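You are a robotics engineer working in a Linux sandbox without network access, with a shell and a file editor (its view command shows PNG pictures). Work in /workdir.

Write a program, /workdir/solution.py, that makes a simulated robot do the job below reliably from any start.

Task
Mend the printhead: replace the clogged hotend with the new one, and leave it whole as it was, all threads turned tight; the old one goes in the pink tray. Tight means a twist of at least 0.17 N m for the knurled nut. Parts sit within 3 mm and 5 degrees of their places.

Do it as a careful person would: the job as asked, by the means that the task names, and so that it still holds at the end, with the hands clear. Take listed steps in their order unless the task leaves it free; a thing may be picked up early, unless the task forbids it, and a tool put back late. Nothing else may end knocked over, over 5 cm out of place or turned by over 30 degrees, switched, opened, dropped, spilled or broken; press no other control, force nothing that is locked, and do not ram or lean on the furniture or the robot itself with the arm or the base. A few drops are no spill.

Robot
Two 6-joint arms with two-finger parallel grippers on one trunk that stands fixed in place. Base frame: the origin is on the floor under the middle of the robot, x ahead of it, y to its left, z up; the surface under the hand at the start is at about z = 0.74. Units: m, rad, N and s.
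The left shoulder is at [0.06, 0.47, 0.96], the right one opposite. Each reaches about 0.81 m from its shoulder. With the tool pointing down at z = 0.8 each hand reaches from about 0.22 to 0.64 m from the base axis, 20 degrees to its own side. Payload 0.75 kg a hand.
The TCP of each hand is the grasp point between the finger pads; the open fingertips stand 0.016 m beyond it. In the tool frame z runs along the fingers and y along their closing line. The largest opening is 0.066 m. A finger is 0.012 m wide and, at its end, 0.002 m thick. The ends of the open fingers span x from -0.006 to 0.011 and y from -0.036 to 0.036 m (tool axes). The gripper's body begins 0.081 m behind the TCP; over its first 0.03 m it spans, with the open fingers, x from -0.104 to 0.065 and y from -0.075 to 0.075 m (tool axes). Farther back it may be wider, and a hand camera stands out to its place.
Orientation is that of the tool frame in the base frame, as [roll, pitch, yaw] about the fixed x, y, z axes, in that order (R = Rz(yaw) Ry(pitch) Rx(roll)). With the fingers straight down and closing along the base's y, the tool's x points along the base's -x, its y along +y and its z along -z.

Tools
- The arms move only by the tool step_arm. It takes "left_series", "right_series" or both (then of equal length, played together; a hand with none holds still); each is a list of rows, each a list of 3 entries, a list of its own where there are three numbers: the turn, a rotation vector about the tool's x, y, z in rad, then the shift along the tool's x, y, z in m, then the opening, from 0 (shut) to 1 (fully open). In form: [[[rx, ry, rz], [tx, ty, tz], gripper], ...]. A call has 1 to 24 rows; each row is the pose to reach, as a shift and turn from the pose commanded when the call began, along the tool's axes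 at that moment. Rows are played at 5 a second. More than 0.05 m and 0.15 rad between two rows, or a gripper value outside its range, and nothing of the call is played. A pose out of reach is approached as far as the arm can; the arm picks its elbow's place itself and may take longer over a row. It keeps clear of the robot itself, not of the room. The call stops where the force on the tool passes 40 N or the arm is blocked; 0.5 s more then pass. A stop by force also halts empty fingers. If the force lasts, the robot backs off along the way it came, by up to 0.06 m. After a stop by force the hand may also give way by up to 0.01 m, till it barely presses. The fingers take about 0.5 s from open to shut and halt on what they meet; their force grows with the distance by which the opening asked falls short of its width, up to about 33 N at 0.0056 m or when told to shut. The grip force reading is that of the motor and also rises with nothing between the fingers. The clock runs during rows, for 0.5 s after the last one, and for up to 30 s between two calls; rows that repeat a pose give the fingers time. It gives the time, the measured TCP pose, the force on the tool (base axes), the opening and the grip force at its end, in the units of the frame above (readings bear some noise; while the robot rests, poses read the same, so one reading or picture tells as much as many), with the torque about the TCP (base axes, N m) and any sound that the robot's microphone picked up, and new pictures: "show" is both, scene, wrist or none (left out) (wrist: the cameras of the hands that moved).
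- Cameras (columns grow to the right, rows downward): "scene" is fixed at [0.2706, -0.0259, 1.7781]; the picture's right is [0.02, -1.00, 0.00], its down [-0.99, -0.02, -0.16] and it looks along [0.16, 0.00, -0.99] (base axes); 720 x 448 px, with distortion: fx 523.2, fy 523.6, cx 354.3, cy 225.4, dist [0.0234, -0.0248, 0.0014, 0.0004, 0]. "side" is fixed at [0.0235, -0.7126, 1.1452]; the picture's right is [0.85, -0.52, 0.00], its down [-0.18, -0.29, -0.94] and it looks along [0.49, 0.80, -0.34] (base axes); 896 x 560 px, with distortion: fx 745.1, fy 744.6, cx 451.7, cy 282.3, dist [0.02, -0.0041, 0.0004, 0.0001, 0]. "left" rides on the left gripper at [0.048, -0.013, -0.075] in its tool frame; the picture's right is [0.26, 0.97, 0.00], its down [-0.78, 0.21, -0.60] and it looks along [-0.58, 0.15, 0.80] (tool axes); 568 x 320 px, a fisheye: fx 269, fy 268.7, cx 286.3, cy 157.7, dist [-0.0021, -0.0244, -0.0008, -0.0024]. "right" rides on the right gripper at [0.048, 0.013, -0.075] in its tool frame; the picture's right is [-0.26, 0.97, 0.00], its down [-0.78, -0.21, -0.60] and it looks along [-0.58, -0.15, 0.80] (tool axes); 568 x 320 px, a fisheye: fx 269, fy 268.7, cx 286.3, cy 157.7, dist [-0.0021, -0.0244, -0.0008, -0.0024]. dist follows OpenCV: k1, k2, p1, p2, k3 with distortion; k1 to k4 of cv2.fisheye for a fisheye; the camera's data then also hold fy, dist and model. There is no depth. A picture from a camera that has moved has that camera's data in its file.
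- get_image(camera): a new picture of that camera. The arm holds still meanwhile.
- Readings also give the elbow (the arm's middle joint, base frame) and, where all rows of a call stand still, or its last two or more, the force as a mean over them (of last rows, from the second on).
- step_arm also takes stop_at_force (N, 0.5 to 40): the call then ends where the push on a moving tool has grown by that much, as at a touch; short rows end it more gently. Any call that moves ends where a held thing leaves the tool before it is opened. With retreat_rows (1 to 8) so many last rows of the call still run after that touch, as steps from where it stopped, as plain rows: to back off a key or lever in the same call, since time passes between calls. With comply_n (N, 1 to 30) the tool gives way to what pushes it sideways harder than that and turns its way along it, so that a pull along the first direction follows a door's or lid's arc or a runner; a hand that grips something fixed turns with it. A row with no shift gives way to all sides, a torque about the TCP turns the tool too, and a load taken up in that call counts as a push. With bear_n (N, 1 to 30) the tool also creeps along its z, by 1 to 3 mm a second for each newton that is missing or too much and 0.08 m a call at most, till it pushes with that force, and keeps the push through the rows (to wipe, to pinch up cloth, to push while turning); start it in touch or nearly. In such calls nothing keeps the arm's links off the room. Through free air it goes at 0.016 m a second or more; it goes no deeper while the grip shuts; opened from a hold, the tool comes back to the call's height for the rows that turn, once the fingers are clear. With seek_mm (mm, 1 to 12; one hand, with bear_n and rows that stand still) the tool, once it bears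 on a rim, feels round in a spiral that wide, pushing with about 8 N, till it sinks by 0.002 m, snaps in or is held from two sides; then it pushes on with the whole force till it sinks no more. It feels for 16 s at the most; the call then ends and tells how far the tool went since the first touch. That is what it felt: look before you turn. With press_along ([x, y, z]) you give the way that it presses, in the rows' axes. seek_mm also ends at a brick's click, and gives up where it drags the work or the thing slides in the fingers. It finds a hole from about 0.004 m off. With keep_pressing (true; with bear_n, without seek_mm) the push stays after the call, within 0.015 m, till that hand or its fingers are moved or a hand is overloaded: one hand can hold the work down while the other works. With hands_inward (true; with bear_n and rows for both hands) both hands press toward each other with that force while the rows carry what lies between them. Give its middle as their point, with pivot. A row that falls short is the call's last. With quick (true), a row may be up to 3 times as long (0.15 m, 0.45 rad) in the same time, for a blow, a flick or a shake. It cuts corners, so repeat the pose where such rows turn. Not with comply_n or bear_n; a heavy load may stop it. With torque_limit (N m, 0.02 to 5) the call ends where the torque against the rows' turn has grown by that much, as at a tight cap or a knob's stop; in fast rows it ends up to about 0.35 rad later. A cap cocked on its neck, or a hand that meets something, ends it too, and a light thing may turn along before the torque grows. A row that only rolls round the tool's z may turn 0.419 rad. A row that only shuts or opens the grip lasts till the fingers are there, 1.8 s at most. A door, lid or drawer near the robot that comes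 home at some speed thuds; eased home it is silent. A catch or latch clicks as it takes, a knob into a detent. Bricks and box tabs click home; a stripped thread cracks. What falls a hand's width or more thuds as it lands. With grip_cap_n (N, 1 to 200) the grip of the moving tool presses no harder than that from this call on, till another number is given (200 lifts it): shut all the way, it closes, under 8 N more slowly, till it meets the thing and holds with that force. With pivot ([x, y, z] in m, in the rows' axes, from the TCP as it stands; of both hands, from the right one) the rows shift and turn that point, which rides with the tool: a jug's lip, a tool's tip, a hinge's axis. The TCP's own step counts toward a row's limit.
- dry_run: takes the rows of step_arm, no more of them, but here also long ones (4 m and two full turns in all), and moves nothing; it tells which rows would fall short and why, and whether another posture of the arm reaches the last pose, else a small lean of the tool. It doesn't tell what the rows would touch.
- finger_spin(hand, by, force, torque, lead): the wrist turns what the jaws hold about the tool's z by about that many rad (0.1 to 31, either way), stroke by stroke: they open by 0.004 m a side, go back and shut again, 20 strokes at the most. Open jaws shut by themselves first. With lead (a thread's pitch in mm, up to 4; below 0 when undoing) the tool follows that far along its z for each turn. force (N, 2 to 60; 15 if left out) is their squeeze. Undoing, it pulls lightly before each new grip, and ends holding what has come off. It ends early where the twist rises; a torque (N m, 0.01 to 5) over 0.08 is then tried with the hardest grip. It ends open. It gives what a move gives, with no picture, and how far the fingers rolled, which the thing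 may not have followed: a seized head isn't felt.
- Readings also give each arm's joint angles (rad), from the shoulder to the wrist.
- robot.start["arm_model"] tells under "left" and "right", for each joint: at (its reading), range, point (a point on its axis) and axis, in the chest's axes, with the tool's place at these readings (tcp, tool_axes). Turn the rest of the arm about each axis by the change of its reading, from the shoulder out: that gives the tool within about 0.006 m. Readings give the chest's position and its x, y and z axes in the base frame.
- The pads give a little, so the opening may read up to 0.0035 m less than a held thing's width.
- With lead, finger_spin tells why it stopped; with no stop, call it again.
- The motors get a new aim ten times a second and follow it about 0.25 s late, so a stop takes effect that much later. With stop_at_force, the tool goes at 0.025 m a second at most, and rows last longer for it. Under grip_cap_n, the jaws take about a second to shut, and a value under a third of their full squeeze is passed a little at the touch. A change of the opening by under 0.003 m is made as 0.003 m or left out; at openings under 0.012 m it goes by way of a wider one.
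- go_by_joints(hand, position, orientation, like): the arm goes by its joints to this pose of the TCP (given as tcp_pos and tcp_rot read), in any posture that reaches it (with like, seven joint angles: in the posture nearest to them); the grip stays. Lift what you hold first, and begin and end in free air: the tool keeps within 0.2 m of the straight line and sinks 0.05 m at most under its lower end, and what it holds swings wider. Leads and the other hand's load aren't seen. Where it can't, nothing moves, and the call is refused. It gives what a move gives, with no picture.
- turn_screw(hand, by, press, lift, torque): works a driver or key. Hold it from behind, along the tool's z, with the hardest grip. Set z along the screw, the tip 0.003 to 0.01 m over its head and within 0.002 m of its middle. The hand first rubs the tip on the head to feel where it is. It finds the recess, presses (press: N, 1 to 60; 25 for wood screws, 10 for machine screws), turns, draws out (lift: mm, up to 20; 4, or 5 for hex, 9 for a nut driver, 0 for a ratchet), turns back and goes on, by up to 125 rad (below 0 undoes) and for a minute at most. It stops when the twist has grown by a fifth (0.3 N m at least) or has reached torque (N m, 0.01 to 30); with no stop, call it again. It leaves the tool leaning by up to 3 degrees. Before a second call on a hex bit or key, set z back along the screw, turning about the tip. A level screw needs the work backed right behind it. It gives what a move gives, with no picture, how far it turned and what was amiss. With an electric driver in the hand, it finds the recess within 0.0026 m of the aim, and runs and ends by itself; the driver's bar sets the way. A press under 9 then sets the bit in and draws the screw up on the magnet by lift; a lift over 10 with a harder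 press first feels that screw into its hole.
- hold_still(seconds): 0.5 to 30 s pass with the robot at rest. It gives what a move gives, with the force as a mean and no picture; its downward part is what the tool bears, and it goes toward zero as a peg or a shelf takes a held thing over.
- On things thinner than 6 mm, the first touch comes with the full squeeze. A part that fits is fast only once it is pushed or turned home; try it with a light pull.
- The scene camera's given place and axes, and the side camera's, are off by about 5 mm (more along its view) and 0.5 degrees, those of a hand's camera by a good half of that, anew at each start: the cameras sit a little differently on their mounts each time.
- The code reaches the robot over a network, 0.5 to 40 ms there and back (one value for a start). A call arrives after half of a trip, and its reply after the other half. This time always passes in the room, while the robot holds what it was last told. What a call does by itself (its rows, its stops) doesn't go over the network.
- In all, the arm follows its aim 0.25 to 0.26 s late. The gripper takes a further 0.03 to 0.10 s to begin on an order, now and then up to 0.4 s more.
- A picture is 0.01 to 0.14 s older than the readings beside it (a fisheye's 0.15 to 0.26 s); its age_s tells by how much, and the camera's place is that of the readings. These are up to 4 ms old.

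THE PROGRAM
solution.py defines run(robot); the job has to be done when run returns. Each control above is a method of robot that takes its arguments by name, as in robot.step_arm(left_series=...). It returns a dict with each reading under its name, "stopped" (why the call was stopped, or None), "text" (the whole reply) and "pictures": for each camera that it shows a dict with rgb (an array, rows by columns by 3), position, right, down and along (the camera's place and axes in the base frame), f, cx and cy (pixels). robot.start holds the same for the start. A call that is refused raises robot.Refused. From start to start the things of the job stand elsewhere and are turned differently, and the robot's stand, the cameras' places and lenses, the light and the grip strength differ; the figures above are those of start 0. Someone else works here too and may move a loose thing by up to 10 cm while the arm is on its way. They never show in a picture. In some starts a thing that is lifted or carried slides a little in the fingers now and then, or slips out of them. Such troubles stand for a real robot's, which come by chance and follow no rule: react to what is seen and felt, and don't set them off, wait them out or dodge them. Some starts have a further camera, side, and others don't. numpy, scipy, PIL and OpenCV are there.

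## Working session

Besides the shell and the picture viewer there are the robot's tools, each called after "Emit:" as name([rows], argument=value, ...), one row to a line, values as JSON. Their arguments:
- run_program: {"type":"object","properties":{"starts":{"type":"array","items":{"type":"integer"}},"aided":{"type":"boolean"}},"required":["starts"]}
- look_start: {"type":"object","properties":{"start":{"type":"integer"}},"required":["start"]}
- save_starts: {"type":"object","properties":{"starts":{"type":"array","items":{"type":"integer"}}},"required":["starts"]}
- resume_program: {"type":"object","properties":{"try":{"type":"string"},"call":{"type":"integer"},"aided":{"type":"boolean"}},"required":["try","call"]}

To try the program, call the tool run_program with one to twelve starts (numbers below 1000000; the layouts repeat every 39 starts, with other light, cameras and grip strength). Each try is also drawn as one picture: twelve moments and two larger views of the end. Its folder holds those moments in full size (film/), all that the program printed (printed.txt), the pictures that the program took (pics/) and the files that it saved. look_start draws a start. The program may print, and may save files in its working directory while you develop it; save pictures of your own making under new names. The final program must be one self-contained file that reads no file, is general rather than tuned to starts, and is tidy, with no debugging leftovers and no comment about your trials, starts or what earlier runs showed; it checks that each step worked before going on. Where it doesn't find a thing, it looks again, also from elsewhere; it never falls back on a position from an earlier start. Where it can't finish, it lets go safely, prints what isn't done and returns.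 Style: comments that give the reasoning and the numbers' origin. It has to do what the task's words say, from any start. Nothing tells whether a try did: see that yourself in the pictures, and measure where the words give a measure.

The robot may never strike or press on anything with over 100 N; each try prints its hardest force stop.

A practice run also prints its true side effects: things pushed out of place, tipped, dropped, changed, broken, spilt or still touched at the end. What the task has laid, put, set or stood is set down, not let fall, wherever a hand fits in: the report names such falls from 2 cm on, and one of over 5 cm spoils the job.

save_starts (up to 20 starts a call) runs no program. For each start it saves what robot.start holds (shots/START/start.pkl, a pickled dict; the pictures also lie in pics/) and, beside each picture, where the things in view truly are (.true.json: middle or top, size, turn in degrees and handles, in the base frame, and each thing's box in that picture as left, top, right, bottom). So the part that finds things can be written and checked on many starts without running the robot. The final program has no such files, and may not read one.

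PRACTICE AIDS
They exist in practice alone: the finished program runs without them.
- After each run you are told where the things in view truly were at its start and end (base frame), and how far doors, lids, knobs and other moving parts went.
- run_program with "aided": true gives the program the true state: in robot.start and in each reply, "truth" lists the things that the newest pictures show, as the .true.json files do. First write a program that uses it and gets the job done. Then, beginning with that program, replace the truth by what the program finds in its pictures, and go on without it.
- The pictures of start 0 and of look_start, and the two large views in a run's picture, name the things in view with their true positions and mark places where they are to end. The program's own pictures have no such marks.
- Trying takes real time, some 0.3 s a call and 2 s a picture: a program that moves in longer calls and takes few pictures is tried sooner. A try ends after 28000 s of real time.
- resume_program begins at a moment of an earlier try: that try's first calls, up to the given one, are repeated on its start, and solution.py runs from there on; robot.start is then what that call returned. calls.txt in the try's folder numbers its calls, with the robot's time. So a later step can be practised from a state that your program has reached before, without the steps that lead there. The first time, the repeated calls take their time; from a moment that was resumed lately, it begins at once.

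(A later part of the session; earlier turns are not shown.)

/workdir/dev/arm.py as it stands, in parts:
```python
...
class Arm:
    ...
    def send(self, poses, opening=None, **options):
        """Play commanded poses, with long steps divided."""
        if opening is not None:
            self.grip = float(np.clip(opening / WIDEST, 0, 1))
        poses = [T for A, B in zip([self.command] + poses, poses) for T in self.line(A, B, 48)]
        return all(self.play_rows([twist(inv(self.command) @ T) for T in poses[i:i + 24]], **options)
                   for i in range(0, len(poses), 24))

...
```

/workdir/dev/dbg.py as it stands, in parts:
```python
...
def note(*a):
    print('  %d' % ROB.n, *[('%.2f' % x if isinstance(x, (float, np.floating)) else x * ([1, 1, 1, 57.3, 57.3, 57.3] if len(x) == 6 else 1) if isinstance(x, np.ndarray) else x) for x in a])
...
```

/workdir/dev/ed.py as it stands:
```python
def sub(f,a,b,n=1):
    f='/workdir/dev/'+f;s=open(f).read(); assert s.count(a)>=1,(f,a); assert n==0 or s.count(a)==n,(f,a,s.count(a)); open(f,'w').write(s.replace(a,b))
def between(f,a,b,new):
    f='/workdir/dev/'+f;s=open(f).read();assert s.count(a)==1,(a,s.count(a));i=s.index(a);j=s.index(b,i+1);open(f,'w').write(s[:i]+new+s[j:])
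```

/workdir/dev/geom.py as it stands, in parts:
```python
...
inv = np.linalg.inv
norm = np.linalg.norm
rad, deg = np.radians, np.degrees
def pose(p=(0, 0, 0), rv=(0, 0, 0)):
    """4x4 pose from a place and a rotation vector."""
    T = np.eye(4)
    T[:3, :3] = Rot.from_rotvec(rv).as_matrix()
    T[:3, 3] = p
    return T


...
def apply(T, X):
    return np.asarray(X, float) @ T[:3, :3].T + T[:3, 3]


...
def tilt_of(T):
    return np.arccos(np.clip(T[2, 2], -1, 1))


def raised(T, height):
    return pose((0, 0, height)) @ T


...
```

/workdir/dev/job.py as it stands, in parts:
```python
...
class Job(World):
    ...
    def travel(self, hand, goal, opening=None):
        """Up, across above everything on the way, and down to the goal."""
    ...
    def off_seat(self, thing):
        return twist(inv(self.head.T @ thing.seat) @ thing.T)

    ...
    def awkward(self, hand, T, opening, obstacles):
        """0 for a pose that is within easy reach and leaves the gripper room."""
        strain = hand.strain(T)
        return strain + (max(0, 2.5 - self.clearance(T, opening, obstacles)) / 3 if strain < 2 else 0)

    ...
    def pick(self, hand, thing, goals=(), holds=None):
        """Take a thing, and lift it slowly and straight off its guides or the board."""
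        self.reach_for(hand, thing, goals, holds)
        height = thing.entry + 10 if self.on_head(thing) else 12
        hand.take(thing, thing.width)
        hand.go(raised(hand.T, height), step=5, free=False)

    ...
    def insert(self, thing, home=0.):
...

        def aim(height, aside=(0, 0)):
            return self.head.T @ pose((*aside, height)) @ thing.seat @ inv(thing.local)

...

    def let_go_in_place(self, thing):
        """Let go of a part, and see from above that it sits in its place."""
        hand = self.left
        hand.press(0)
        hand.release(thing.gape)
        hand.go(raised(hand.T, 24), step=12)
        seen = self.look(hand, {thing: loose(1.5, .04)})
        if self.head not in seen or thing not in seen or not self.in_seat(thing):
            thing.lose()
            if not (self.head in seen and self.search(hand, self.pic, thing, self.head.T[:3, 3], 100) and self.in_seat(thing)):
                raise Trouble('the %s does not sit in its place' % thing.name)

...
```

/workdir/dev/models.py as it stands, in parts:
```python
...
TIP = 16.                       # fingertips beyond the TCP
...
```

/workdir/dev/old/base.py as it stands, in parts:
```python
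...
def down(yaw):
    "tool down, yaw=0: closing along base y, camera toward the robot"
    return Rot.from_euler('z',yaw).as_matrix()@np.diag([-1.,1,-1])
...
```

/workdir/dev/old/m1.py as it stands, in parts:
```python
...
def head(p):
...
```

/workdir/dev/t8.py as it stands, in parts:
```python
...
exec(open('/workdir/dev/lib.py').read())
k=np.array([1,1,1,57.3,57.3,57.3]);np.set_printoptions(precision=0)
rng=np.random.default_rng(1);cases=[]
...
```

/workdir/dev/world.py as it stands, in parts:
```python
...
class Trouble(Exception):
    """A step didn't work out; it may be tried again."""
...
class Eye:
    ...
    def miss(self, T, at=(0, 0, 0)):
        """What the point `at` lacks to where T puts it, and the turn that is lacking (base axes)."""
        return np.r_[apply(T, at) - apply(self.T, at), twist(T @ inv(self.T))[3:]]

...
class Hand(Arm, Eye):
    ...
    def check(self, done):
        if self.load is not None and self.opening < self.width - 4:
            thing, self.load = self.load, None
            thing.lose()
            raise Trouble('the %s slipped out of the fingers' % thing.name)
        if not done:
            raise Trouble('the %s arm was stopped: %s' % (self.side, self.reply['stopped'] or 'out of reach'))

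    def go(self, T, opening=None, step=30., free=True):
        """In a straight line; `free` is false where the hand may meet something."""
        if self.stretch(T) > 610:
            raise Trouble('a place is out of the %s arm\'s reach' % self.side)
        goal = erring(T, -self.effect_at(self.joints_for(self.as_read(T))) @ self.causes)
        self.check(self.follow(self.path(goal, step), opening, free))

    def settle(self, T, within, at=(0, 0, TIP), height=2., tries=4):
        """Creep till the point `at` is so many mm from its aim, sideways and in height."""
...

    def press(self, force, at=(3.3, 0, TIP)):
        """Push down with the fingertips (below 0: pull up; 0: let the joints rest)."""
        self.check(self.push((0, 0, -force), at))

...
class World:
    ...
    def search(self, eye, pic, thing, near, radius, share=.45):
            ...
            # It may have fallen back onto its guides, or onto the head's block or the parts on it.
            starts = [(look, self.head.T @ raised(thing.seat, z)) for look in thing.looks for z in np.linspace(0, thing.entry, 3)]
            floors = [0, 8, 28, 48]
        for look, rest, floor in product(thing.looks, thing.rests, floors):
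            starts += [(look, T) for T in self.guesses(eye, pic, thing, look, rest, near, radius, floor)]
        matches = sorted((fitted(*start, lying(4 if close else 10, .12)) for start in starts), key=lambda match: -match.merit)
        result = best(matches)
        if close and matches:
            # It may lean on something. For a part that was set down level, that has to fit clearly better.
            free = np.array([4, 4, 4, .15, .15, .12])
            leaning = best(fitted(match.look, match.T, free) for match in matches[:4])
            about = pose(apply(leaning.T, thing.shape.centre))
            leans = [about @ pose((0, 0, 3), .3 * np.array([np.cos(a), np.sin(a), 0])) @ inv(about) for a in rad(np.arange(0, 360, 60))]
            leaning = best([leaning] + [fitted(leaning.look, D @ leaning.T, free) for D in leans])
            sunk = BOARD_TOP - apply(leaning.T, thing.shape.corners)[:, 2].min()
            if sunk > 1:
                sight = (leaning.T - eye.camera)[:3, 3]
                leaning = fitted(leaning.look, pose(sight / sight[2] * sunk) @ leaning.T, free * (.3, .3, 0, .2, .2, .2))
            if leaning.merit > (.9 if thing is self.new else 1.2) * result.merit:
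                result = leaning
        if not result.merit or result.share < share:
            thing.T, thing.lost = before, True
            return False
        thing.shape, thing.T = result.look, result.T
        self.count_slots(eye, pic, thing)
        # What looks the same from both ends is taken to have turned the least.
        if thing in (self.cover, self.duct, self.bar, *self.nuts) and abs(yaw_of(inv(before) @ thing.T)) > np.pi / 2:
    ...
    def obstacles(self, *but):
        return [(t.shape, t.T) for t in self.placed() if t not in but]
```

```bash
cd /workdir; python3 - <<'E'
exec(open('/workdir/dev/ed.py').read())
sub('world.py','''    def press(self, force, at=(3.3, 0, TIP)):''','''    def feel(self, about, radius):
        """Lead the fingertips round a spiral, about a point so far beside them.

        Only the wrist's joints turn for this: the shoulder and the elbow would stick and jump.
        """
        wrist = apply(self.command, self.wrist)
        lever = apply(self.command, (0, 0, TIP)) - wrist
        shares = np.r_[np.linspace(0, 1, 21), 0]
        shifts = [np.r_[about + radius * s * np.array([np.cos(6 * np.pi * s), np.sin(6 * np.pi * s)]), 0] for s in shares]
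        self.check(self.send([pose(wrist, np.cross(lever, shift) / (lever @ lever)) @ pose(-wrist) @ self.command for shift in shifts]))

    def press(self, force, at=(3.3, 0, TIP)):''')
between('job.py','''        def aim(height, aside=(0, 0)):''','''    def let_go_in_place''','''        def aim(height):
            return self.head.T @ raised(thing.seat, height) @ inv(thing.local)

        def look():
            if not {self.head, thing} <= set(self.look(hand)):
                raise Trouble('the %s or its seat is not seen well enough' % thing.name)

        def entered():
            note('insert', self.off_seat(thing))
            return self.off_seat(thing)[2] < max(thing.entry - 3, home + .5)
        self.pick(hand, thing, [self.head.T @ thing.seat])
        self.travel(hand, aim(thing.entry + 20))
        look()
        for _ in range(6):
            if self.awkward(hand, aim(home), thing.gape, self.obstacles(*self.parts, self.new)) > 1.5:
                raise Trouble('the %s has turned too far in the fingers' % thing.name)
            hand.go(aim(thing.entry + 4), step=8)
            look()
            hand.settle(aim(thing.entry + 3), .6, thing.local[:3, 3], height=1.5, tries=6)
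            hand.go(aim(max(thing.entry - 6, home - 2)), step=2.5, free=False)
            if not entered():
                # The guides leave about 1 mm of play, and a stretched arm may stray by 3 on the way down.
                hand.feel(hand.miss(aim(home), thing.local[:3, 3])[:2], 3.5)
                if not entered():
                    continue
            if thing.entry - home > 6:
                hand.go(aim(home - 2), step=4, free=False)
            look()
            off = self.off_seat(thing)
            note('inserted', off)
            if off[2] < home + 2.3 and norm(off[:2]) < 3.2 and tilt_of(thing.T) < rad(6):
                return
        raise Trouble('the %s does not go into its place' % thing.name)

''')
E
grep -n "def raised" -A2 dev/geom.py; dev/build "RESUME=(32,58,13); LAST=14"; sed -n 316p runs/032_start58/log.txt; grep -n "insert" runs/032_start*/log.txt | awk '{print $1,$3,$4}' | grep -v inserted | awk '{print $3}' | sort | uniq -c
```

```text
49:def raised(T, height):
50-    return pose((0, 0, height)) @ T
51-
== 13 call 629 t 985 cpu 59: put the fan duct on
     68 0
      8 1
      1 2
      1 3
      1 4
      1 5
      1 6
```

Emit:
resume_program(try="032_start58", call=629, aided=true)

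```text
start 58: the program ran to its end; ended at 1055 s after 56 calls; force stops 0; side effects: none; picture: runs/033_start58/film.png
truly, at the start (base frame, m): printhead middle [0.466, 0.053, 0.781], turned -87.0 degrees; new hotend middle [0.372, 0.256, 0.761], turned 16.0 degrees; fan duct middle [0.418, 0.051, 0.801], turned -87.0 degrees; head cover middle [0.461, 0.053, 0.802], turned -87.0 degrees; clogged hotend middle [0.443, 0.052, 0.785], turned -87.0 degrees; pink tray top [0.394, -0.22, 0.753], turned -87.0 degrees; scrap tray middle [0.394, -0.22, 0.759], turned -87.0 degrees; print head kit board middle [0.461, 0.053, 0.748], turned -87.0 degrees
truly, at the end (base frame, m): printhead middle [0.465, 0.057, 0.781], turned -87.0 degrees; new hotend middle [0.442, 0.056, 0.785], turned -87.0 degrees; fan duct middle [0.417, 0.055, 0.801], turned -88.0 degrees; head cover middle [0.46, 0.057, 0.802], turned -87.0 degrees; clogged hotend middle [0.394, -0.218, 0.761], turned -57.0 degrees; pink tray top [0.394, -0.221, 0.753], turned -87.0 degrees; print head kit board middle [0.461, 0.053, 0.748], turned -87.0 degrees; scrap tray middle [0.394, -0.221, 0.759], turned -87.0 degrees; print head leaflet middle [0.799, 0.025, 0.873], turned -85.0 degrees
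== finished call 685 t 1055 cpu 8 |  | troubles 0
```

```bash
cd /workdir; grep -n "insert\|!!\|== 1[2-5]\|settle\|press" runs/033_start58/log.txt | tail -50
```

```text
3:== 13 call 629 t 0 cpu 1: put the fan duct on
15:  653 settle 1 [ 0.2  0.1 -2.5 -0.4  0.4  0.2] [ 0.   0.  -0.2 -0.4  0.3  0.1]
16:  654 insert [ 0.8 -0.6  7.  -0.1  0.2  0. ]
18:  656 inserted [ 0.6  0.3 -0.   0.2  0.6 -0.5]
22:== 14 call 660 t 1026 cpu 6: snap the cover on
27:  675 insert [ 0.3  0.8  2.4  0.2 -0.  -0. ]
29:  676 inserted [ 0.3  1.   2.1  0.5  0.  -0.2]
30:  677 press 3 [-4.7  3.8  7.3] [ 0.4  1.1  2.   0.5  0.  -0.2]
31:  678 press 6 [-4.9  4.3 12.1] [ 0.1  1.2  1.6  0.6  0.1 -0.3]
32:  679 press 9 [10.  -8.8 18. ] [-0.1  1.2  1.4  0.8 -0.  -0.3]
34:  680 press 12 [  9.8 -11.6  19.8] [ 0.2  0.7  0.5  0.8 -0.  -0.3]
35:  681 press 15 [ 11.3 -12.   25.6] [ 0.3  0.7  0.4  0.8 -0.1 -0.2]
```

```bash
cd /workdir; dev/build "RESUME=(32,58,13); LAST=14
_go=Hand.go
def go(s,T,opening=None,step=30.,free=True):
    if step==2.5:
        d=np.array([1.8,-1.8,0]); T=pose(d)@T
        if s.load is JOB.cover: JOB.head.T=pose(d)@JOB.head.T
    return _go(s,T,opening,step,free)
Hand.go=go"
```

```text
(no output)
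```

Emit:
resume_program(try="032_start58", call=629, aided=true)

```text
start 58: the program ran to its end; ended at 1114 s after 95 calls; force stops 0; side effects: none; picture: runs/034_start58/film.png
truly, at the start (base frame, m): printhead middle [0.466, 0.053, 0.781], turned -87.0 degrees; new hotend middle [0.372, 0.256, 0.761], turned 16.0 degrees; fan duct middle [0.418, 0.051, 0.801], turned -87.0 degrees; head cover middle [0.461, 0.053, 0.802], turned -87.0 degrees; clogged hotend middle [0.443, 0.052, 0.785], turned -87.0 degrees; pink tray top [0.394, -0.22, 0.753], turned -87.0 degrees; scrap tray middle [0.394, -0.22, 0.759], turned -87.0 degrees; print head kit board middle [0.461, 0.053, 0.748], turned -87.0 degrees
truly, at the end (base frame, m): printhead middle [0.465, 0.057, 0.781], turned -87.0 degrees; new hotend middle [0.442, 0.055, 0.785], turned -87.0 degrees; clamp bar middle [0.461, 0.057, 0.798], turned -87.0 degrees; fan duct middle [0.417, 0.055, 0.801], turned -88.0 degrees; knurled nut middle [0.458, 0.09, 0.81], turned -119.0 degrees; knurled nut middle [0.462, 0.023, 0.81], turned -160.0 degrees; head cover middle [0.46, 0.056, 0.802], turned -87.0 degrees; clogged hotend middle [0.394, -0.219, 0.761], turned -57.0 degrees; pink tray top [0.394, -0.221, 0.753], turned -87.0 degrees; print head kit board middle [0.461, 0.053, 0.748], turned -87.0 degrees; scrap tray middle [0.394, -0.221, 0.759], turned -87.0 degrees; print head leaflet middle [0.799, 0.025, 0.873], turned -85.0 degrees
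== finished call 724 t 1114 cpu 9 |  | troubles 0
```

```bash
cd /workdir; grep -n "insert\|!!\|== 1[2-5]\|settle\|press\|truth" runs/034_start58/log.txt | tail -50
```

```text
3:== 13 call 629 t 0 cpu 0: put the fan duct on
15:  653 settle 1 [-1.6  0.  -3.9  0.   0.7 -0.4] [ 0.5 -0.1 -0.6  0.   0.1  0.1]
16:  654 insert [ 2.2  1.4 10.5 -0.1  0.1  0. ]
17:  655 insert [ 1.6  0.8  6.2 -0.3  0.4  0.3]
19:  657 inserted [ 0.1  0.3  0.3 -0.4  0.6 -0.1]
22:   truth new hotend [ -0.2 -18.   36. ] 0/0; clamp bar [-1.3  0.1 49. ] 0/0; fan duct [ -0.5 -43.   52. ] -1/0; knurled nut [-34.3  -0.2  61. ] -32/0; knurled nut [33.8  0.2 61. ] -73/0; head cover [-186.3   79.9   24. ] 0/0; clogged hotend [271.9 -80.3  12. ] 30/0; print head kit board [ 3.8  0.8 -1. ] 0/0; scrap tray [273.9 -80.5  10. ] 0/0
23:== 14 call 661 t 1031 cpu 6: snap the cover on
26:  669 settle 2 [-2.3  1.   0.6  0.2 -0.   0. ] [ 1.  -0.6  1.3  0.1 -0.2 -0.1]
29:  683 settle 6 [-1.  -0.1 -0.6 -0.4  0.5  0.6] [ 0.9 -0.8 -0.5 -0.3  0.1 -0. ]
30:  684 insert [ 0.3  1.1  6.7  0.2 -0.2  0.3]
31:  685 insert [ 0.5  0.8  5.9 -0.1 -0.5  0. ]
33:  690 settle 3 [-2.1 -0.5  3.5 -0.9 -0.1  0.2] [-0.4 -0.1 -1.1 -0.3  0.1  0.3]
34:  691 insert [ 0.2  1.7  7.2  0.5 -0.1  0.4]
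35:  692 insert [ 0.8  2.4  7.2  0.  -0.5  0.9]
37:  697 settle 3 [-3.5 -0.   2.1 -0.7  0.2 -0.2] [ 0.3 -0.4  2.1 -0.3 -0.3  0. ]
38:  698 insert [-0.5  1.5  6.3  0.  -0.1  0.7]
39:  699 insert [ 3.7  4.3  6.8  0.7 -1.   0.6]
41:  707 settle 6 [-2.3 -0.6  0.5 -1.2  0.1 -0.5] [ 0.9  0.7  0.2 -0.4 -0.1 -0.1]
42:  708 insert [-0.9  0.4  5.  -0.1  0.1  0.1]
43:  709 insert [-0.1  0.5  4.7 -0.3 -0.5 -0.1]
45:  712 settle 1 [ 0.  -1.1  2.6 -1.3 -0.5 -0.2] [ 0.4  0.1  0.9 -1.  -0.5 -0.3]
46:  713 insert [-0.9  0.2  4.4 -0.1  0.1  0.1]
47:  714 insert [-0.7 -0.2  2.6 -0.  -0.2 -0.1]
49:  715 inserted [ 0.4  1.2  2.7 -0.1  0.3 -0.2]
50:  716 press 3 [ 5.9 -6.5  6.6] [-0.3  0.8  2.  -0.2  0.4 -0.4]
51:  717 press 6 [ 11.5 -12.3  12.8] [-0.5  0.9  1.2 -0.1  0.4 -0.3]
52:  718 press 9 [ 7.1 -7.2 14.7] [-0.6  0.8  1.  -0.1  0.4 -0.3]
54:  719 press 12 [-3.4  3.5 15.3] [-0.4  0.7  0.6 -0.   0.4 -0.2]
55:  720 press 15 [ 7.4 -8.2 22.5] [-0.4  0.7  0.3  0.1  0.3 -0.1]
58:   truth new hotend [  0.8 -18.1  36. ] 0/0; clamp bar [-0.2  1.  49. ] 0/0; knurled nut [-33.3  -0.3  61. ] -32/0; head cover [ 0.7 -0.  53. ] 0/0
```

```bash
cd /workdir; cat dev/lib.py; cat dev/par; python3 - <<'E'
exec(open('/workdir/dev/ed.py').read())
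sub('world.py',"""            if leaning.merit > (.9 if""","""            note('lean', result.merit, result.share, leaning.merit, leaning.share, deg(tilt_of(leaning.T)))
            if leaning.merit > (.9 if""")
E
dev/build; sed -i 's/^k=np.array/note=lambda *a:a[0]=="lean" and NOTES and print("   ",*[round(x,2) if isinstance(x,float) else x for x in a]);NOTES=len(args)>2\nk=np.array/' dev/t8.py; ls -d runs/032*
```

```text
import sys;sys.argv[0]='x'
exec(open('/workdir/dev/sv.py').read())
def restore(v,before=True):
    eye={'left':W.left,'right':W.right,'scene':W.overhead}[v['eye']]
    for t in W.things:t.holder=None;t.lost=True
    src=v['before' if before else 'things']
    for n,T in src.items():TH[n].local=T;TH[n].lost=False
    for h,(o,T) in zip((W.left,W.right),v['hands']):h.opening=o;h.read=T.copy();h.causes=h.causes*0
    eye.mount=v['mount'];eye.read=v['cam0' if before else 'camera']@inv(eye.mount);eye.causes=eye.causes*0
    for n,h in v['holders'].items():
        if h and TH[n].local is not None:TH[n].hand_to({'left':W.left,'right':W.right,'printhead':W.head}[h])
    pic=load(v)[0];return eye,pic
def zoom(run,n,name,size=300,draw_=True):
    v=min(views(run),key=lambda v:abs(v['n']-n));pic,scene,names=load(v);i=names.index(name)
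    px=pic.project(apply(scene[i][1],scene[i][0].corners));c=(px.min(0)+px.max(0))/2;r=min(int(np.ptp(px,axis=0).max()/2*1.15),159)
    x,y=int(np.clip(c[0]-r,0,568-2*r)),int(np.clip(c[1]-r,0,320-2*r))
    return cv2.resize(draw(pic,scene,size/2/r,[i] if draw_ else [],(x,y,x+2*r,y+2*r)),(size,size))
#!/bin/sh
# run a test script on both halves: par script "first arg" [more]
s=$1; a=$2; shift; shift
(OMP_NUM_THREADS=1 OPENBLAS_NUM_THREADS=1 python3 /workdir/dev/$s "$a" 0 "$@" > /tmp/a.txt 2>&1 & OMP_NUM_THREADS=1 OPENBLAS_NUM_THREADS=1 python3 /workdir/dev/$s "$a" 1 "$@" > /tmp/b.txt 2>&1; wait); cat /tmp/a.txt /tmp/b.txt
runs/032_start0
runs/032_start129
runs/032_start20
runs/032_start207
runs/032_start31
runs/032_start311
runs/032_start42
runs/032_start55
runs/032_start58
runs/032_start64
runs/032_start76
runs/032_start83
```

```bash
cd /workdir; cat dev/sv.py | head -12; timeout 560 dev/par t8.py "[(32,s) for s in (0,20,42,55,58,64,76,83,129,207)]" nut
```

```text
# show views of a run: sv.py RUN "[calls]" scale cols [nodraw]
import sys,pickle,json,glob,time
note=lambda *a:None
for f in ('geom','track','models','arm','world'):exec(open('/workdir/dev/%s.py'%f).read())
exec('def loadlog'+open('/workdir/dev/util.py').read().split('def loadlog')[1].split('from scipy.optimize')[0])
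np.set_printoptions(precision=2,suppress=True,linewidth=200)
class Fake:
    def __init__(s,n):s.start=pickle.load(open('/workdir/shots/%d/start.pkl'%n,'rb'))
W=World(Fake(8));TH={t.name:t for t in W.things}
def folder(r):return '/workdir/runs/%03d_start%d'%r if isinstance(r,tuple) else glob.glob('/workdir/runs/%03d_*'%r)[0]
def views(r):return pickle.load(open(folder(r)+'/views.pkl','rb'))
def load(v):
    lean 134.2 0.87 160.5 0.91 4.32
    lean 158.85 0.84 117.32 0.76 3.86
    lean 99.58 0.74 74.71 0.72 4.09
    lean 171.12 0.87 162.49 0.85 3.56
    lean 69.58 0.7 119.99 0.77 17.81
(32, 42) 135 left nut 1.00 True [-1. -1.  2. 18.  0.  0.] 3.4s
    lean 169.97 0.88 185.67 0.9 2.03
    lean 138.23 0.83 178.92 0.89 3.56
    lean 191.97 0.9 205.31 0.92 1.25
    lean 48.09 0.58 43.67 0.56 11.71
    lean 211.19 0.92 216.3 0.93 1.02
    lean 81.93 0.74 100.02 0.78 4.57
    lean 184.91 0.96 166.94 0.92 3.29
    lean 113.25 0.77 122.42 0.79 6.16
    lean 160.91 0.85 148.61 0.84 4.12
    lean 63.42 0.67 49.22 0.62 12.01
    lean 204.01 1.0 162.95 0.89 31.72
    lean 63.91 0.68 82.71 0.74 9.79
(32, 129) 137 left nut 1.00 True [ 2.  0.  2. 10.  0.  0.] 1.0s
    lean 192.23 0.98 261.02 0.97 32.69
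(32, 129) 277 left nut 1.00 True [-0.  0.  4. 33.  0.  0.] 0.8s
    lean 106.89 0.8 120.84 0.84 8.14
    lean 195.13 0.99 235.11 0.99 34.96
(32, 207) 296 left nut 1.00 True [-0.  1.  4. 35.  0.  0.] 0.9s
bad 4 of 20
    lean 83.3 0.7 105.52 0.76 2.2
    lean 156.51 0.91 174.05 0.93 6.32
    lean 27.82 0.49 55.56 0.61 13.72
(32, 20) 253 right nut 1.00 True [ 0. -4.  1. 14.  0.  0.] 1.0s
    lean 113.56 0.82 173.41 0.88 15.0
(32, 20) 479 right nut 1.00 True [ 1.  1.  4. 15.  0.  0.] 0.9s
    lean 95.65 0.78 105.38 0.81 6.9
    lean 233.59 0.96 218.53 0.93 2.33
    lean 134.01 0.81 159.33 0.85 3.82
    lean 231.85 0.95 213.16 0.92 4.86
    lean 29.76 0.5 31.75 0.5 7.03
    lean 163.6 0.92 145.83 0.89 6.09
    lean 59.97 0.63 117.92 0.78 12.61
(32, 64) 241 right nut 1.00 True [ 2. -3.  2. 13.  0.  0.] 1.1s
    lean 149.25 0.89 187.24 0.98 6.2
(32, 64) 373 right nut 0.88 True [-0. -2.  1.  6.  0.  0.] 1.0s
    lean 119.59 0.78 149.89 0.88 10.0
(32, 76) 203 right nut 1.00 True [ 1. -0.  4. 10.  0.  0.] 1.0s
    lean 206.69 0.93 198.21 0.92 0.1
    lean 39.79 0.57 28.07 0.51 3.19
    lean 232.59 0.96 201.73 0.91 2.92
    lean 58.51 0.62 108.11 0.76 6.18
(32, 129) 203 right nut 1.00 True [ 0. -1. -0.  6.  0.  0.] 0.9s
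    lean 204.0 1.0 260.04 0.99 33.01
(32, 129) 336 right nut 1.00 True [-1.  2.  4. 33.  0.  0.] 0.7s
    lean 57.63 0.62 51.91 0.61 21.24
    lean 162.23 0.93 148.45 0.82 1.23
bad 7 of 20
```

```bash
cd /workdir; python3 - <<'E'
exec(open('/workdir/dev/ed.py').read())
sub('world.py',"""            note('lean', result.merit, result.share, leaning.merit, leaning.share, deg(tilt_of(leaning.T)))
            if leaning.merit > (.9 if thing is self.new else 1.2) * result.merit:""","""            if leaning.merit > (.9 if thing is self.new else 2.2 if thing in self.nuts else 1.2) * result.merit:""")
sub('world.py',"""            # It may lean on something. For a part that was set down level, that has to fit clearly better.
""","""            # It may lean on something. For a part that was set down level, that has to fit clearly
            # better, and most of all for a nut, whose round outline says little of its tilt.
""")
E
dev/build; timeout 570 dev/par t8.py "[(32,s) for s in (0,20,42,55,58,64,76,83,129,207)]"
```

```text
(32, 0) 9 new hotend 1.00 True [ 0.  0. -2. -4.  8.  1.] 15.4s
(32, 55) 289 new hotend 0.86 True [ 3.  0. -0.  1. -9. -3.] 14.5s
(32, 58) 151 new hotend 1.00 True [ 36. -29.  14.  83. 100. -64.] 17.9s
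bad 3 of 68
(32, 0) 166 new hotend 0.81 True [-3.  3.  1.  4. -7.  2.] 18.0s
(32, 20) 326 new hotend 1.00 True [-1.  0.  1.  0.  8.  0.] 16.0s
(32, 42) 227 new hotend 1.00 False [-0.  0.  0.  0.  0. -0.] 20.6s
(32, 55) 152 new hotend 0.85 True [ -1.  -3.   2.   0. -12.   1.] 18.3s
(32, 58) 263 clamp bar 0.96 True [ 1. -1.  3. -9. -3.  0.] 1.7s
(32, 58) 319 new hotend 0.85 True [-2. -1.  1. -1.  6.  2.] 14.3s
(32, 64) 241 new hotend 0.90 True [-1.  1.  0.  6.  5. -1.] 16.7s
(32, 207) 142 new hotend 1.00 True [-2. -0.  2.  3. 14. -1.] 14.6s
bad 8 of 67
```

```bash
cd /workdir; dev/build; tail -3 solution.py; cat dev/brief; grep -h '!!' runs/032_*/log.txt | cut -c1-110
```

```text
        flush(job); pickle.dump(VIEWS, open('views.pkl', 'wb')); builtins.print((['-'] + [l for l in LOG if l.startswith('== ')])[-1], '|', LOG[-1][-200:] if not LOG[-1].startswith('==') else '', '| troubles', sum('!!' in l for l in LOG))
VERBOSE = True; RESUME = None; LAST = 99; EXPERIMENT = None

#!/bin/sh
# condensed log of runs
for d in "$@"; do echo "### $d"; grep -E "^==|!!|Error|stopped in|heard|truth" $d/log.txt | grep -v "truth $" | sed -e 's/ (the readings are.*//' -e 's/cpu [0-9]*//' | cut -c1-${W:-170}; done
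  59 !! the fingers closed to 33 mm on the fan duct 
  151 !! the left arm was stopped: stopped in row 1 (left hand): the force on the tool passed its limit at 40 
  328 !! the new hotend does not sit in its place 
  59 !! the fingers closed to 33 mm on the fan duct 
  329 !! something lies where the clogged hotend was to go 
  336 !! something lies where the clogged hotend was to go 
  369 !! something lies where the clogged hotend was to go 
  405 !! something lies where the clogged hotend was to go 
  436 !! something lies where the clogged hotend was to go 
  70 !! the new hotend was not found 
  208 !! something lies where the left nut was to go 
  443 !! the left nut or its seat is not seen well enough 
  711 !! the fan duct does not go into its place 
```

Emit:
run_program(starts=[31,311,1,392,394,396,397,398,399,400,401,403], aided=true)

```text
start 31: the program ran to its end; ended at 1120 s after 723 calls; force stops 0; side effects: none; picture: runs/035_start31/film.png
truly, at the start (base frame, m): printhead middle [0.401, -0.009, 0.781], turned -89.0 degrees; new hotend middle [0.407, 0.178, 0.762], turned 47.0 degrees; fan duct middle [0.353, -0.01, 0.801], turned -89.0 degrees; head cover middle [0.396, -0.009, 0.802], turned -89.0 degrees; clogged hotend middle [0.378, -0.01, 0.785], turned -89.0 degrees; pink tray top [0.321, -0.281, 0.753], turned -89.0 degrees; print head kit board middle [0.396, -0.009, 0.748], turned -89.0 degrees; scrap tray middle [0.321, -0.281, 0.759], turned -89.0 degrees; print head leaflet middle [0.721, 0.048, 0.873], turned -104.0 degrees
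truly, at the end (base frame, m): printhead middle [0.403, -0.007, 0.781], turned -89.0 degrees; new hotend middle [0.38, -0.007, 0.785], turned -89.0 degrees; fan duct middle [0.355, -0.008, 0.801], turned -89.0 degrees; head cover middle [0.398, -0.007, 0.802], turned -89.0 degrees; clogged hotend middle [0.326, -0.282, 0.761], turned -58.0 degrees; pink tray top [0.323, -0.28, 0.753], turned -89.0 degrees; scrap tray middle [0.323, -0.28, 0.759], turned -89.0 degrees
== finished call 723 t 1120 cpu 81 |  | troubles 2

start 311: the program ran to its end; ended at 941 s after 620 calls; force stops 0; side effects: none; picture: runs/035_start311/film.png
truly, at the start (base frame, m): printhead middle [0.426, 0.101, 0.781], turned -91.0 degrees; new hotend middle [0.396, 0.326, 0.757], turned -55.0 degrees; fan duct middle [0.378, 0.102, 0.801], turned -91.0 degrees; head cover middle [0.421, 0.101, 0.802], turned -91.0 degrees; clogged hotend middle [0.403, 0.101, 0.785], turned -91.0 degrees; pink tray top [0.336, -0.167, 0.753], turned -91.0 degrees; scrap tray middle [0.336, -0.167, 0.759], turned -91.0 degrees; print head kit board middle [0.421, 0.101, 0.748], turned -91.0 degrees
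truly, at the end (base frame, m): printhead middle [0.426, 0.102, 0.781], turned -92.0 degrees; new hotend middle [0.403, 0.103, 0.785], turned -93.0 degrees; fan duct middle [0.378, 0.104, 0.801], turned -92.0 degrees; head cover middle [0.421, 0.102, 0.802], turned -92.0 degrees; clogged hotend middle [0.335, -0.167, 0.761], turned -32.0 degrees; pink tray top [0.336, -0.167, 0.753], turned -91.0 degrees; scrap tray middle [0.336, -0.167, 0.759], turned -91.0 degrees
== finished call 620 t 941 cpu 80 |  | troubles 1

start 1: the program ran to its end; ended at 1018 s after 643 calls; force stops 0; side effects: none; picture: runs/035_start1/film.png
truly, at the start (base frame, m): printhead middle [0.495, 0.135, 0.781], turned -46.0 degrees; new hotend middle [0.335, 0.289, 0.757], turned -126.0 degrees; clamp bar middle [0.491, 0.131, 0.798], turned -46.0 degrees; fan duct middle [0.461, 0.101, 0.801], turned -46.0 degrees; head cover middle [0.491, 0.131, 0.802], turned -46.0 degrees; clogged hotend middle [0.478, 0.119, 0.785], turned -46.0 degrees; pink tray top [0.623, -0.118, 0.753], turned -46.0 degrees; print head kit board middle [0.491, 0.131, 0.748], turned -46.0 degrees; scrap tray middle [0.623, -0.118, 0.759], turned -46.0 degrees
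truly, at the end (base frame, m): printhead middle [0.494, 0.135, 0.781], turned -46.0 degrees; new hotend middle [0.478, 0.119, 0.785], turned -46.0 degrees; clamp bar middle [0.491, 0.131, 0.798], turned -46.0 degrees; fan duct middle [0.46, 0.102, 0.801], turned -46.0 degrees; head cover middle [0.49, 0.132, 0.802], turned -46.0 degrees; clogged hotend middle [0.61, -0.125, 0.761], turned 135.0 degrees; pink tray top [0.623, -0.118, 0.753], turned -46.0 degrees
== finished call 643 t 1018 cpu 72 |  | troubles 0

start 392: the program ran to its end; ended at 797 s after 381 calls; force stops 0; side effects: none; picture: runs/035_start392/film.png
truly, at the start (base frame, m): printhead middle [0.429, 0.059, 0.781], turned -91.0 degrees; new hotend middle [0.441, 0.267, 0.762], turned 35.0 degrees; fan duct middle [0.381, 0.06, 0.801], turned -91.0 degrees; head cover middle [0.424, 0.059, 0.802], turned -91.0 degrees; clogged hotend middle [0.406, 0.059, 0.785], turned -91.0 degrees; pink tray top [0.339, -0.21, 0.753], turned -91.0 degrees; print head kit board middle [0.424, 0.059, 0.748], turned -91.0 degrees; scrap tray middle [0.339, -0.21, 0.759], turned -91.0 degrees; print head leaflet middle [0.721, 0.162, 0.873], turned -98.0 degrees
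truly, at the end (base frame, m): printhead middle [0.429, 0.059, 0.781], turned -91.0 degrees; new hotend middle [0.443, 0.265, 0.757], turned 30.0 degrees; clamp bar middle [0.298, 0.31, 0.753], turned -91.0 degrees; fan duct middle [0.506, 0.176, 0.757], turned -1.0 degrees; knurled nut middle [0.358, 0.288, 0.756], turned -55.0 degrees; knurled nut middle [0.306, 0.132, 0.756], turned 30.0 degrees; head cover middle [0.345, 0.2, 0.773], turned 178.0 degrees; clogged hotend middle [0.42, -0.068, 0.757], turned -48.0 degrees; pink tray top [0.34, -0.21, 0.753], turned -91.0 degrees; scrap tray middle [0.34, -0.21, 0.759], turned -91.0 degrees
== 7 call 252 t 407 cpu 48: lay the clogged hotend in the tray | ^^^^^^^^^^^^^^^^^^^^^^^^^^^^^^^
  File "solution.py", line 819, in go
    raise Trouble('a place is out of the %s arm\'s reach' % self.side)
<run_path>.Trouble: a place is out of the left arm's reach
 | troubles 5

start 394: the program ran to its end; ended at 1079 s after 635 calls; force stops 0; side effects: none; picture: runs/035_start394/film.png
truly, at the start (base frame, m): printhead middle [0.452, 0.132, 0.781], turned -91.0 degrees; new hotend middle [0.458, 0.348, 0.762], turned 101.0 degrees; fan duct middle [0.404, 0.133, 0.801], turned -91.0 degrees; head cover middle [0.447, 0.132, 0.802], turned -91.0 degrees; clogged hotend middle [0.429, 0.133, 0.785], turned -91.0 degrees; pink tray top [0.361, -0.136, 0.753], turned -91.0 degrees; scrap tray middle [0.361, -0.136, 0.759], turned -91.0 degrees; print head kit board middle [0.447, 0.132, 0.748], turned -91.0 degrees
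truly, at the end (base frame, m): printhead middle [0.451, 0.133, 0.781], turned -92.0 degrees; new hotend middle [0.428, 0.134, 0.785], turned -92.0 degrees; fan duct middle [0.402, 0.135, 0.801], turned -92.0 degrees; head cover middle [0.446, 0.134, 0.802], turned -92.0 degrees; clogged hotend middle [0.36, -0.135, 0.761], turned -32.0 degrees; pink tray top [0.361, -0.135, 0.753], turned -91.0 degrees; scrap tray middle [0.361, -0.135, 0.759], turned -91.0 degrees; print head kit board middle [0.447, 0.133, 0.748], turned -91.0 degrees
== finished call 635 t 1079 cpu 81 |  | troubles 0

start 396: the program ran to its end; ended at 946 s after 627 calls; force stops 0; side effects: none; picture: runs/035_start396/film.png
truly, at the start (base frame, m): printhead middle [0.452, 0.083, 0.781], turned -89.0 degrees; new hotend middle [0.414, 0.3, 0.757], turned 162.0 degrees; clamp bar middle [0.447, 0.083, 0.798], turned -89.0 degrees; fan duct middle [0.404, 0.082, 0.801], turned -89.0 degrees; head cover middle [0.447, 0.083, 0.802], turned -89.0 degrees; clogged hotend middle [0.429, 0.083, 0.785], turned -89.0 degrees; pink tray top [0.37, -0.188, 0.753], turned -89.0 degrees; scrap tray middle [0.37, -0.188, 0.759], turned -89.0 degrees; print head kit board middle [0.447, 0.083, 0.748], turned -89.0 degrees
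truly, at the end (base frame, m): printhead middle [0.454, 0.083, 0.781], turned -89.0 degrees; new hotend middle [0.431, 0.083, 0.785], turned -90.0 degrees; clamp bar middle [0.449, 0.084, 0.798], turned -89.0 degrees; fan duct middle [0.406, 0.083, 0.801], turned -90.0 degrees; head cover middle [0.449, 0.083, 0.802], turned -89.0 degrees; clogged hotend middle [0.371, -0.188, 0.761], turned -59.0 degrees; pink tray top [0.371, -0.188, 0.753], turned -89.0 degrees; scrap tray middle [0.371, -0.188, 0.759], turned -89.0 degrees
== finished call 627 t 946 cpu 78 |  | troubles 0

start 397: the program ran to its end; ended at 1041 s after 623 calls; force stops 0; side effects: none; picture: runs/035_start397/film.png
truly, at the start (base frame, m): printhead middle [0.422, 0.084, 0.781], turned -92.0 degrees; new hotend middle [0.319, 0.247, 0.758], turned 178.0 degrees; fan duct middle [0.374, 0.086, 0.801], turned -92.0 degrees; head cover middle [0.417, 0.085, 0.802], turned -92.0 degrees; clogged hotend middle [0.399, 0.085, 0.785], turned -92.0 degrees; pink tray top [0.327, -0.183, 0.753], turned -92.0 degrees; scrap tray middle [0.327, -0.183, 0.759], turned -92.0 degrees; print head kit board middle [0.417, 0.085, 0.748], turned -92.0 degrees; print head leaflet middle [0.736, 0.072, 0.873], turned -82.0 degrees
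truly, at the end (base frame, m): printhead middle [0.423, 0.083, 0.781], turned -92.0 degrees; new hotend middle [0.401, 0.083, 0.785], turned -92.0 degrees; fan duct middle [0.375, 0.085, 0.801], turned -93.0 degrees; head cover middle [0.418, 0.083, 0.802], turned -92.0 degrees; clogged hotend middle [0.328, -0.182, 0.761], turned -32.0 degrees; pink tray top [0.328, -0.183, 0.753], turned -92.0 degrees; scrap tray middle [0.328, -0.183, 0.759], turned -92.0 degrees
== finished call 623 t 1041 cpu 82 |  | troubles 0

start 398: the program ran to its end; ended at 996 s after 656 calls; force stops 0; side effects: none; picture: runs/035_start398/film.png
truly, at the start (base frame, m): printhead middle [0.423, 0.156, 0.781], turned -89.0 degrees; new hotend middle [0.329, 0.262, 0.757], turned -101.0 degrees; clamp bar middle [0.418, 0.156, 0.798], turned -89.0 degrees; fan duct middle [0.375, 0.155, 0.801], turned -89.0 degrees; head cover middle [0.418, 0.156, 0.802], turned -89.0 degrees; clogged hotend middle [0.4, 0.156, 0.785], turned -89.0 degrees; pink tray top [0.343, -0.116, 0.753], turned -89.0 degrees; scrap tray middle [0.343, -0.116, 0.759], turned -89.0 degrees; print head kit board middle [0.418, 0.156, 0.748], turned -89.0 degrees; print head leaflet middle [0.731, 0.223, 0.873], turned -86.0 degrees
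truly, at the end (base frame, m): printhead middle [0.423, 0.159, 0.781], turned -89.0 degrees; new hotend middle [0.4, 0.158, 0.785], turned -88.0 degrees; clamp bar middle [0.418, 0.159, 0.798], turned -88.0 degrees; fan duct middle [0.374, 0.158, 0.801], turned -89.0 degrees; head cover middle [0.418, 0.159, 0.802], turned -89.0 degrees; clogged hotend middle [0.343, -0.116, 0.761], turned -30.0 degrees; pink tray top [0.343, -0.115, 0.753], turned -89.0 degrees; print head kit board middle [0.418, 0.156, 0.748], turned -89.0 degrees; scrap tray middle [0.343, -0.115, 0.759], turned -89.0 degrees
== finished call 656 t 996 cpu 74 |  | troubles 0

start 399: the program ran to its end; ended at 1066 s after 670 calls; force stops 0; side effects: none; picture: runs/035_start399/film.png
truly, at the start (base frame, m): printhead middle [0.476, 0.111, 0.781], turned -87.0 degrees; new hotend middle [0.366, 0.316, 0.76], turned -45.0 degrees; fan duct middle [0.428, 0.109, 0.801], turned -87.0 degrees; head cover middle [0.471, 0.111, 0.802], turned -87.0 degrees; clogged hotend middle [0.453, 0.11, 0.785], turned -87.0 degrees; pink tray top [0.403, -0.162, 0.753], turned -87.0 degrees; scrap tray middle [0.403, -0.162, 0.759], turned -87.0 degrees; print head kit board middle [0.471, 0.111, 0.748], turned -87.0 degrees
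truly, at the end (base frame, m): printhead middle [0.478, 0.107, 0.781], turned -88.0 degrees; new hotend middle [0.455, 0.106, 0.785], turned -88.0 degrees; fan duct middle [0.43, 0.106, 0.801], turned -88.0 degrees; head cover middle [0.473, 0.107, 0.802], turned -88.0 degrees; clogged hotend middle [0.407, -0.158, 0.761], turned -58.0 degrees; pink tray top [0.403, -0.162, 0.753], turned -87.0 degrees; scrap tray middle [0.403, -0.162, 0.759], turned -87.0 degrees
== finished call 670 t 1066 cpu 98 |  | troubles 1

start 400: the program ran to its end; ended at 945 s after 609 calls; force stops 0; side effects: none; picture: runs/035_start400/film.png
truly, at the start (base frame, m): printhead middle [0.456, 0.102, 0.781], turned -91.0 degrees; new hotend middle [0.46, 0.281, 0.761], turned -127.0 degrees; clamp bar middle [0.451, 0.102, 0.798], turned -91.0 degrees; fan duct middle [0.408, 0.103, 0.801], turned -91.0 degrees; head cover middle [0.451, 0.102, 0.802], turned -91.0 degrees; clogged hotend middle [0.433, 0.103, 0.785], turned -91.0 degrees; pink tray top [0.367, -0.166, 0.753], turned -91.0 degrees; scrap tray middle [0.367, -0.166, 0.759], turned -91.0 degrees; print head kit board middle [0.451, 0.102, 0.748], turned -91.0 degrees
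truly, at the end (base frame, m): printhead middle [0.455, 0.104, 0.781], turned -91.0 degrees; new hotend middle [0.432, 0.104, 0.785], turned -90.0 degrees; clamp bar middle [0.451, 0.104, 0.798], turned -91.0 degrees; fan duct middle [0.407, 0.104, 0.801], turned -91.0 degrees; head cover middle [0.45, 0.104, 0.802], turned -91.0 degrees; clogged hotend middle [0.367, -0.165, 0.761], turned -60.0 degrees; pink tray top [0.367, -0.166, 0.753], turned -91.0 degrees; scrap tray middle [0.367, -0.166, 0.759], turned -91.0 degrees
== finished call 609 t 945 cpu 71 |  | troubles 0

start 401: the program ran to its end; ended at 983 s after 625 calls; force stops 0; side effects: none; picture: runs/035_start401/film.png
truly, at the start (base frame, m): printhead middle [0.411, 0.082, 0.781], turned -90.0 degrees; new hotend middle [0.448, 0.24, 0.763], turned -127.0 degrees; fan duct middle [0.363, 0.082, 0.801], turned -90.0 degrees; head cover middle [0.406, 0.082, 0.802], turned -90.0 degrees; clogged hotend middle [0.388, 0.082, 0.785], turned -90.0 degrees; pink tray top [0.325, -0.188, 0.753], turned -90.0 degrees; scrap tray middle [0.325, -0.188, 0.759], turned -90.0 degrees; print head kit board middle [0.406, 0.082, 0.748], turned -90.0 degrees; print head leaflet middle [0.714, 0.075, 0.873], turned -101.0 degrees
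truly, at the end (base frame, m): printhead middle [0.411, 0.083, 0.781], turned -91.0 degrees; new hotend middle [0.388, 0.083, 0.785], turned -90.0 degrees; fan duct middle [0.363, 0.084, 0.801], turned -91.0 degrees; head cover middle [0.406, 0.083, 0.802], turned -91.0 degrees; clogged hotend middle [0.325, -0.186, 0.761], turned -31.0 degrees; pink tray top [0.325, -0.188, 0.753], turned -90.0 degrees; scrap tray middle [0.325, -0.188, 0.759], turned -90.0 degrees
== finished call 625 t 983 cpu 74 |  | troubles 0

start 403: the program ran to its end; ended at 994 s after 633 calls; force stops 0; side effects: none; picture: runs/035_start403/film.png
truly, at the start (base frame, m): printhead middle [0.48, 0.121, 0.781], turned -91.0 degrees; new hotend middle [0.358, 0.352, 0.757], turned -91.0 degrees; clamp bar middle [0.475, 0.121, 0.798], turned -91.0 degrees; fan duct middle [0.432, 0.122, 0.801], turned -91.0 degrees; head cover middle [0.475, 0.121, 0.802], turned -91.0 degrees; clogged hotend middle [0.457, 0.121, 0.785], turned -91.0 degrees; pink tray top [0.391, -0.148, 0.753], turned -91.0 degrees; scrap tray middle [0.391, -0.148, 0.759], turned -91.0 degrees; print head kit board middle [0.475, 0.121, 0.748], turned -91.0 degrees
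truly, at the end (base frame, m): printhead middle [0.478, 0.124, 0.781], turned -91.0 degrees; new hotend middle [0.455, 0.124, 0.785], turned -91.0 degrees; clamp bar middle [0.474, 0.125, 0.798], turned -91.0 degrees; fan duct middle [0.43, 0.125, 0.801], turned -91.0 degrees; head cover middle [0.473, 0.124, 0.802], turned -91.0 degrees; clogged hotend middle [0.417, -0.153, 0.761], turned 28.0 degrees; pink tray top [0.391, -0.148, 0.753], turned -91.0 degrees; scrap tray middle [0.391, -0.148, 0.759], turned -91.0 degrees
== finished call 633 t 994 cpu 94 |  | troubles 0
```

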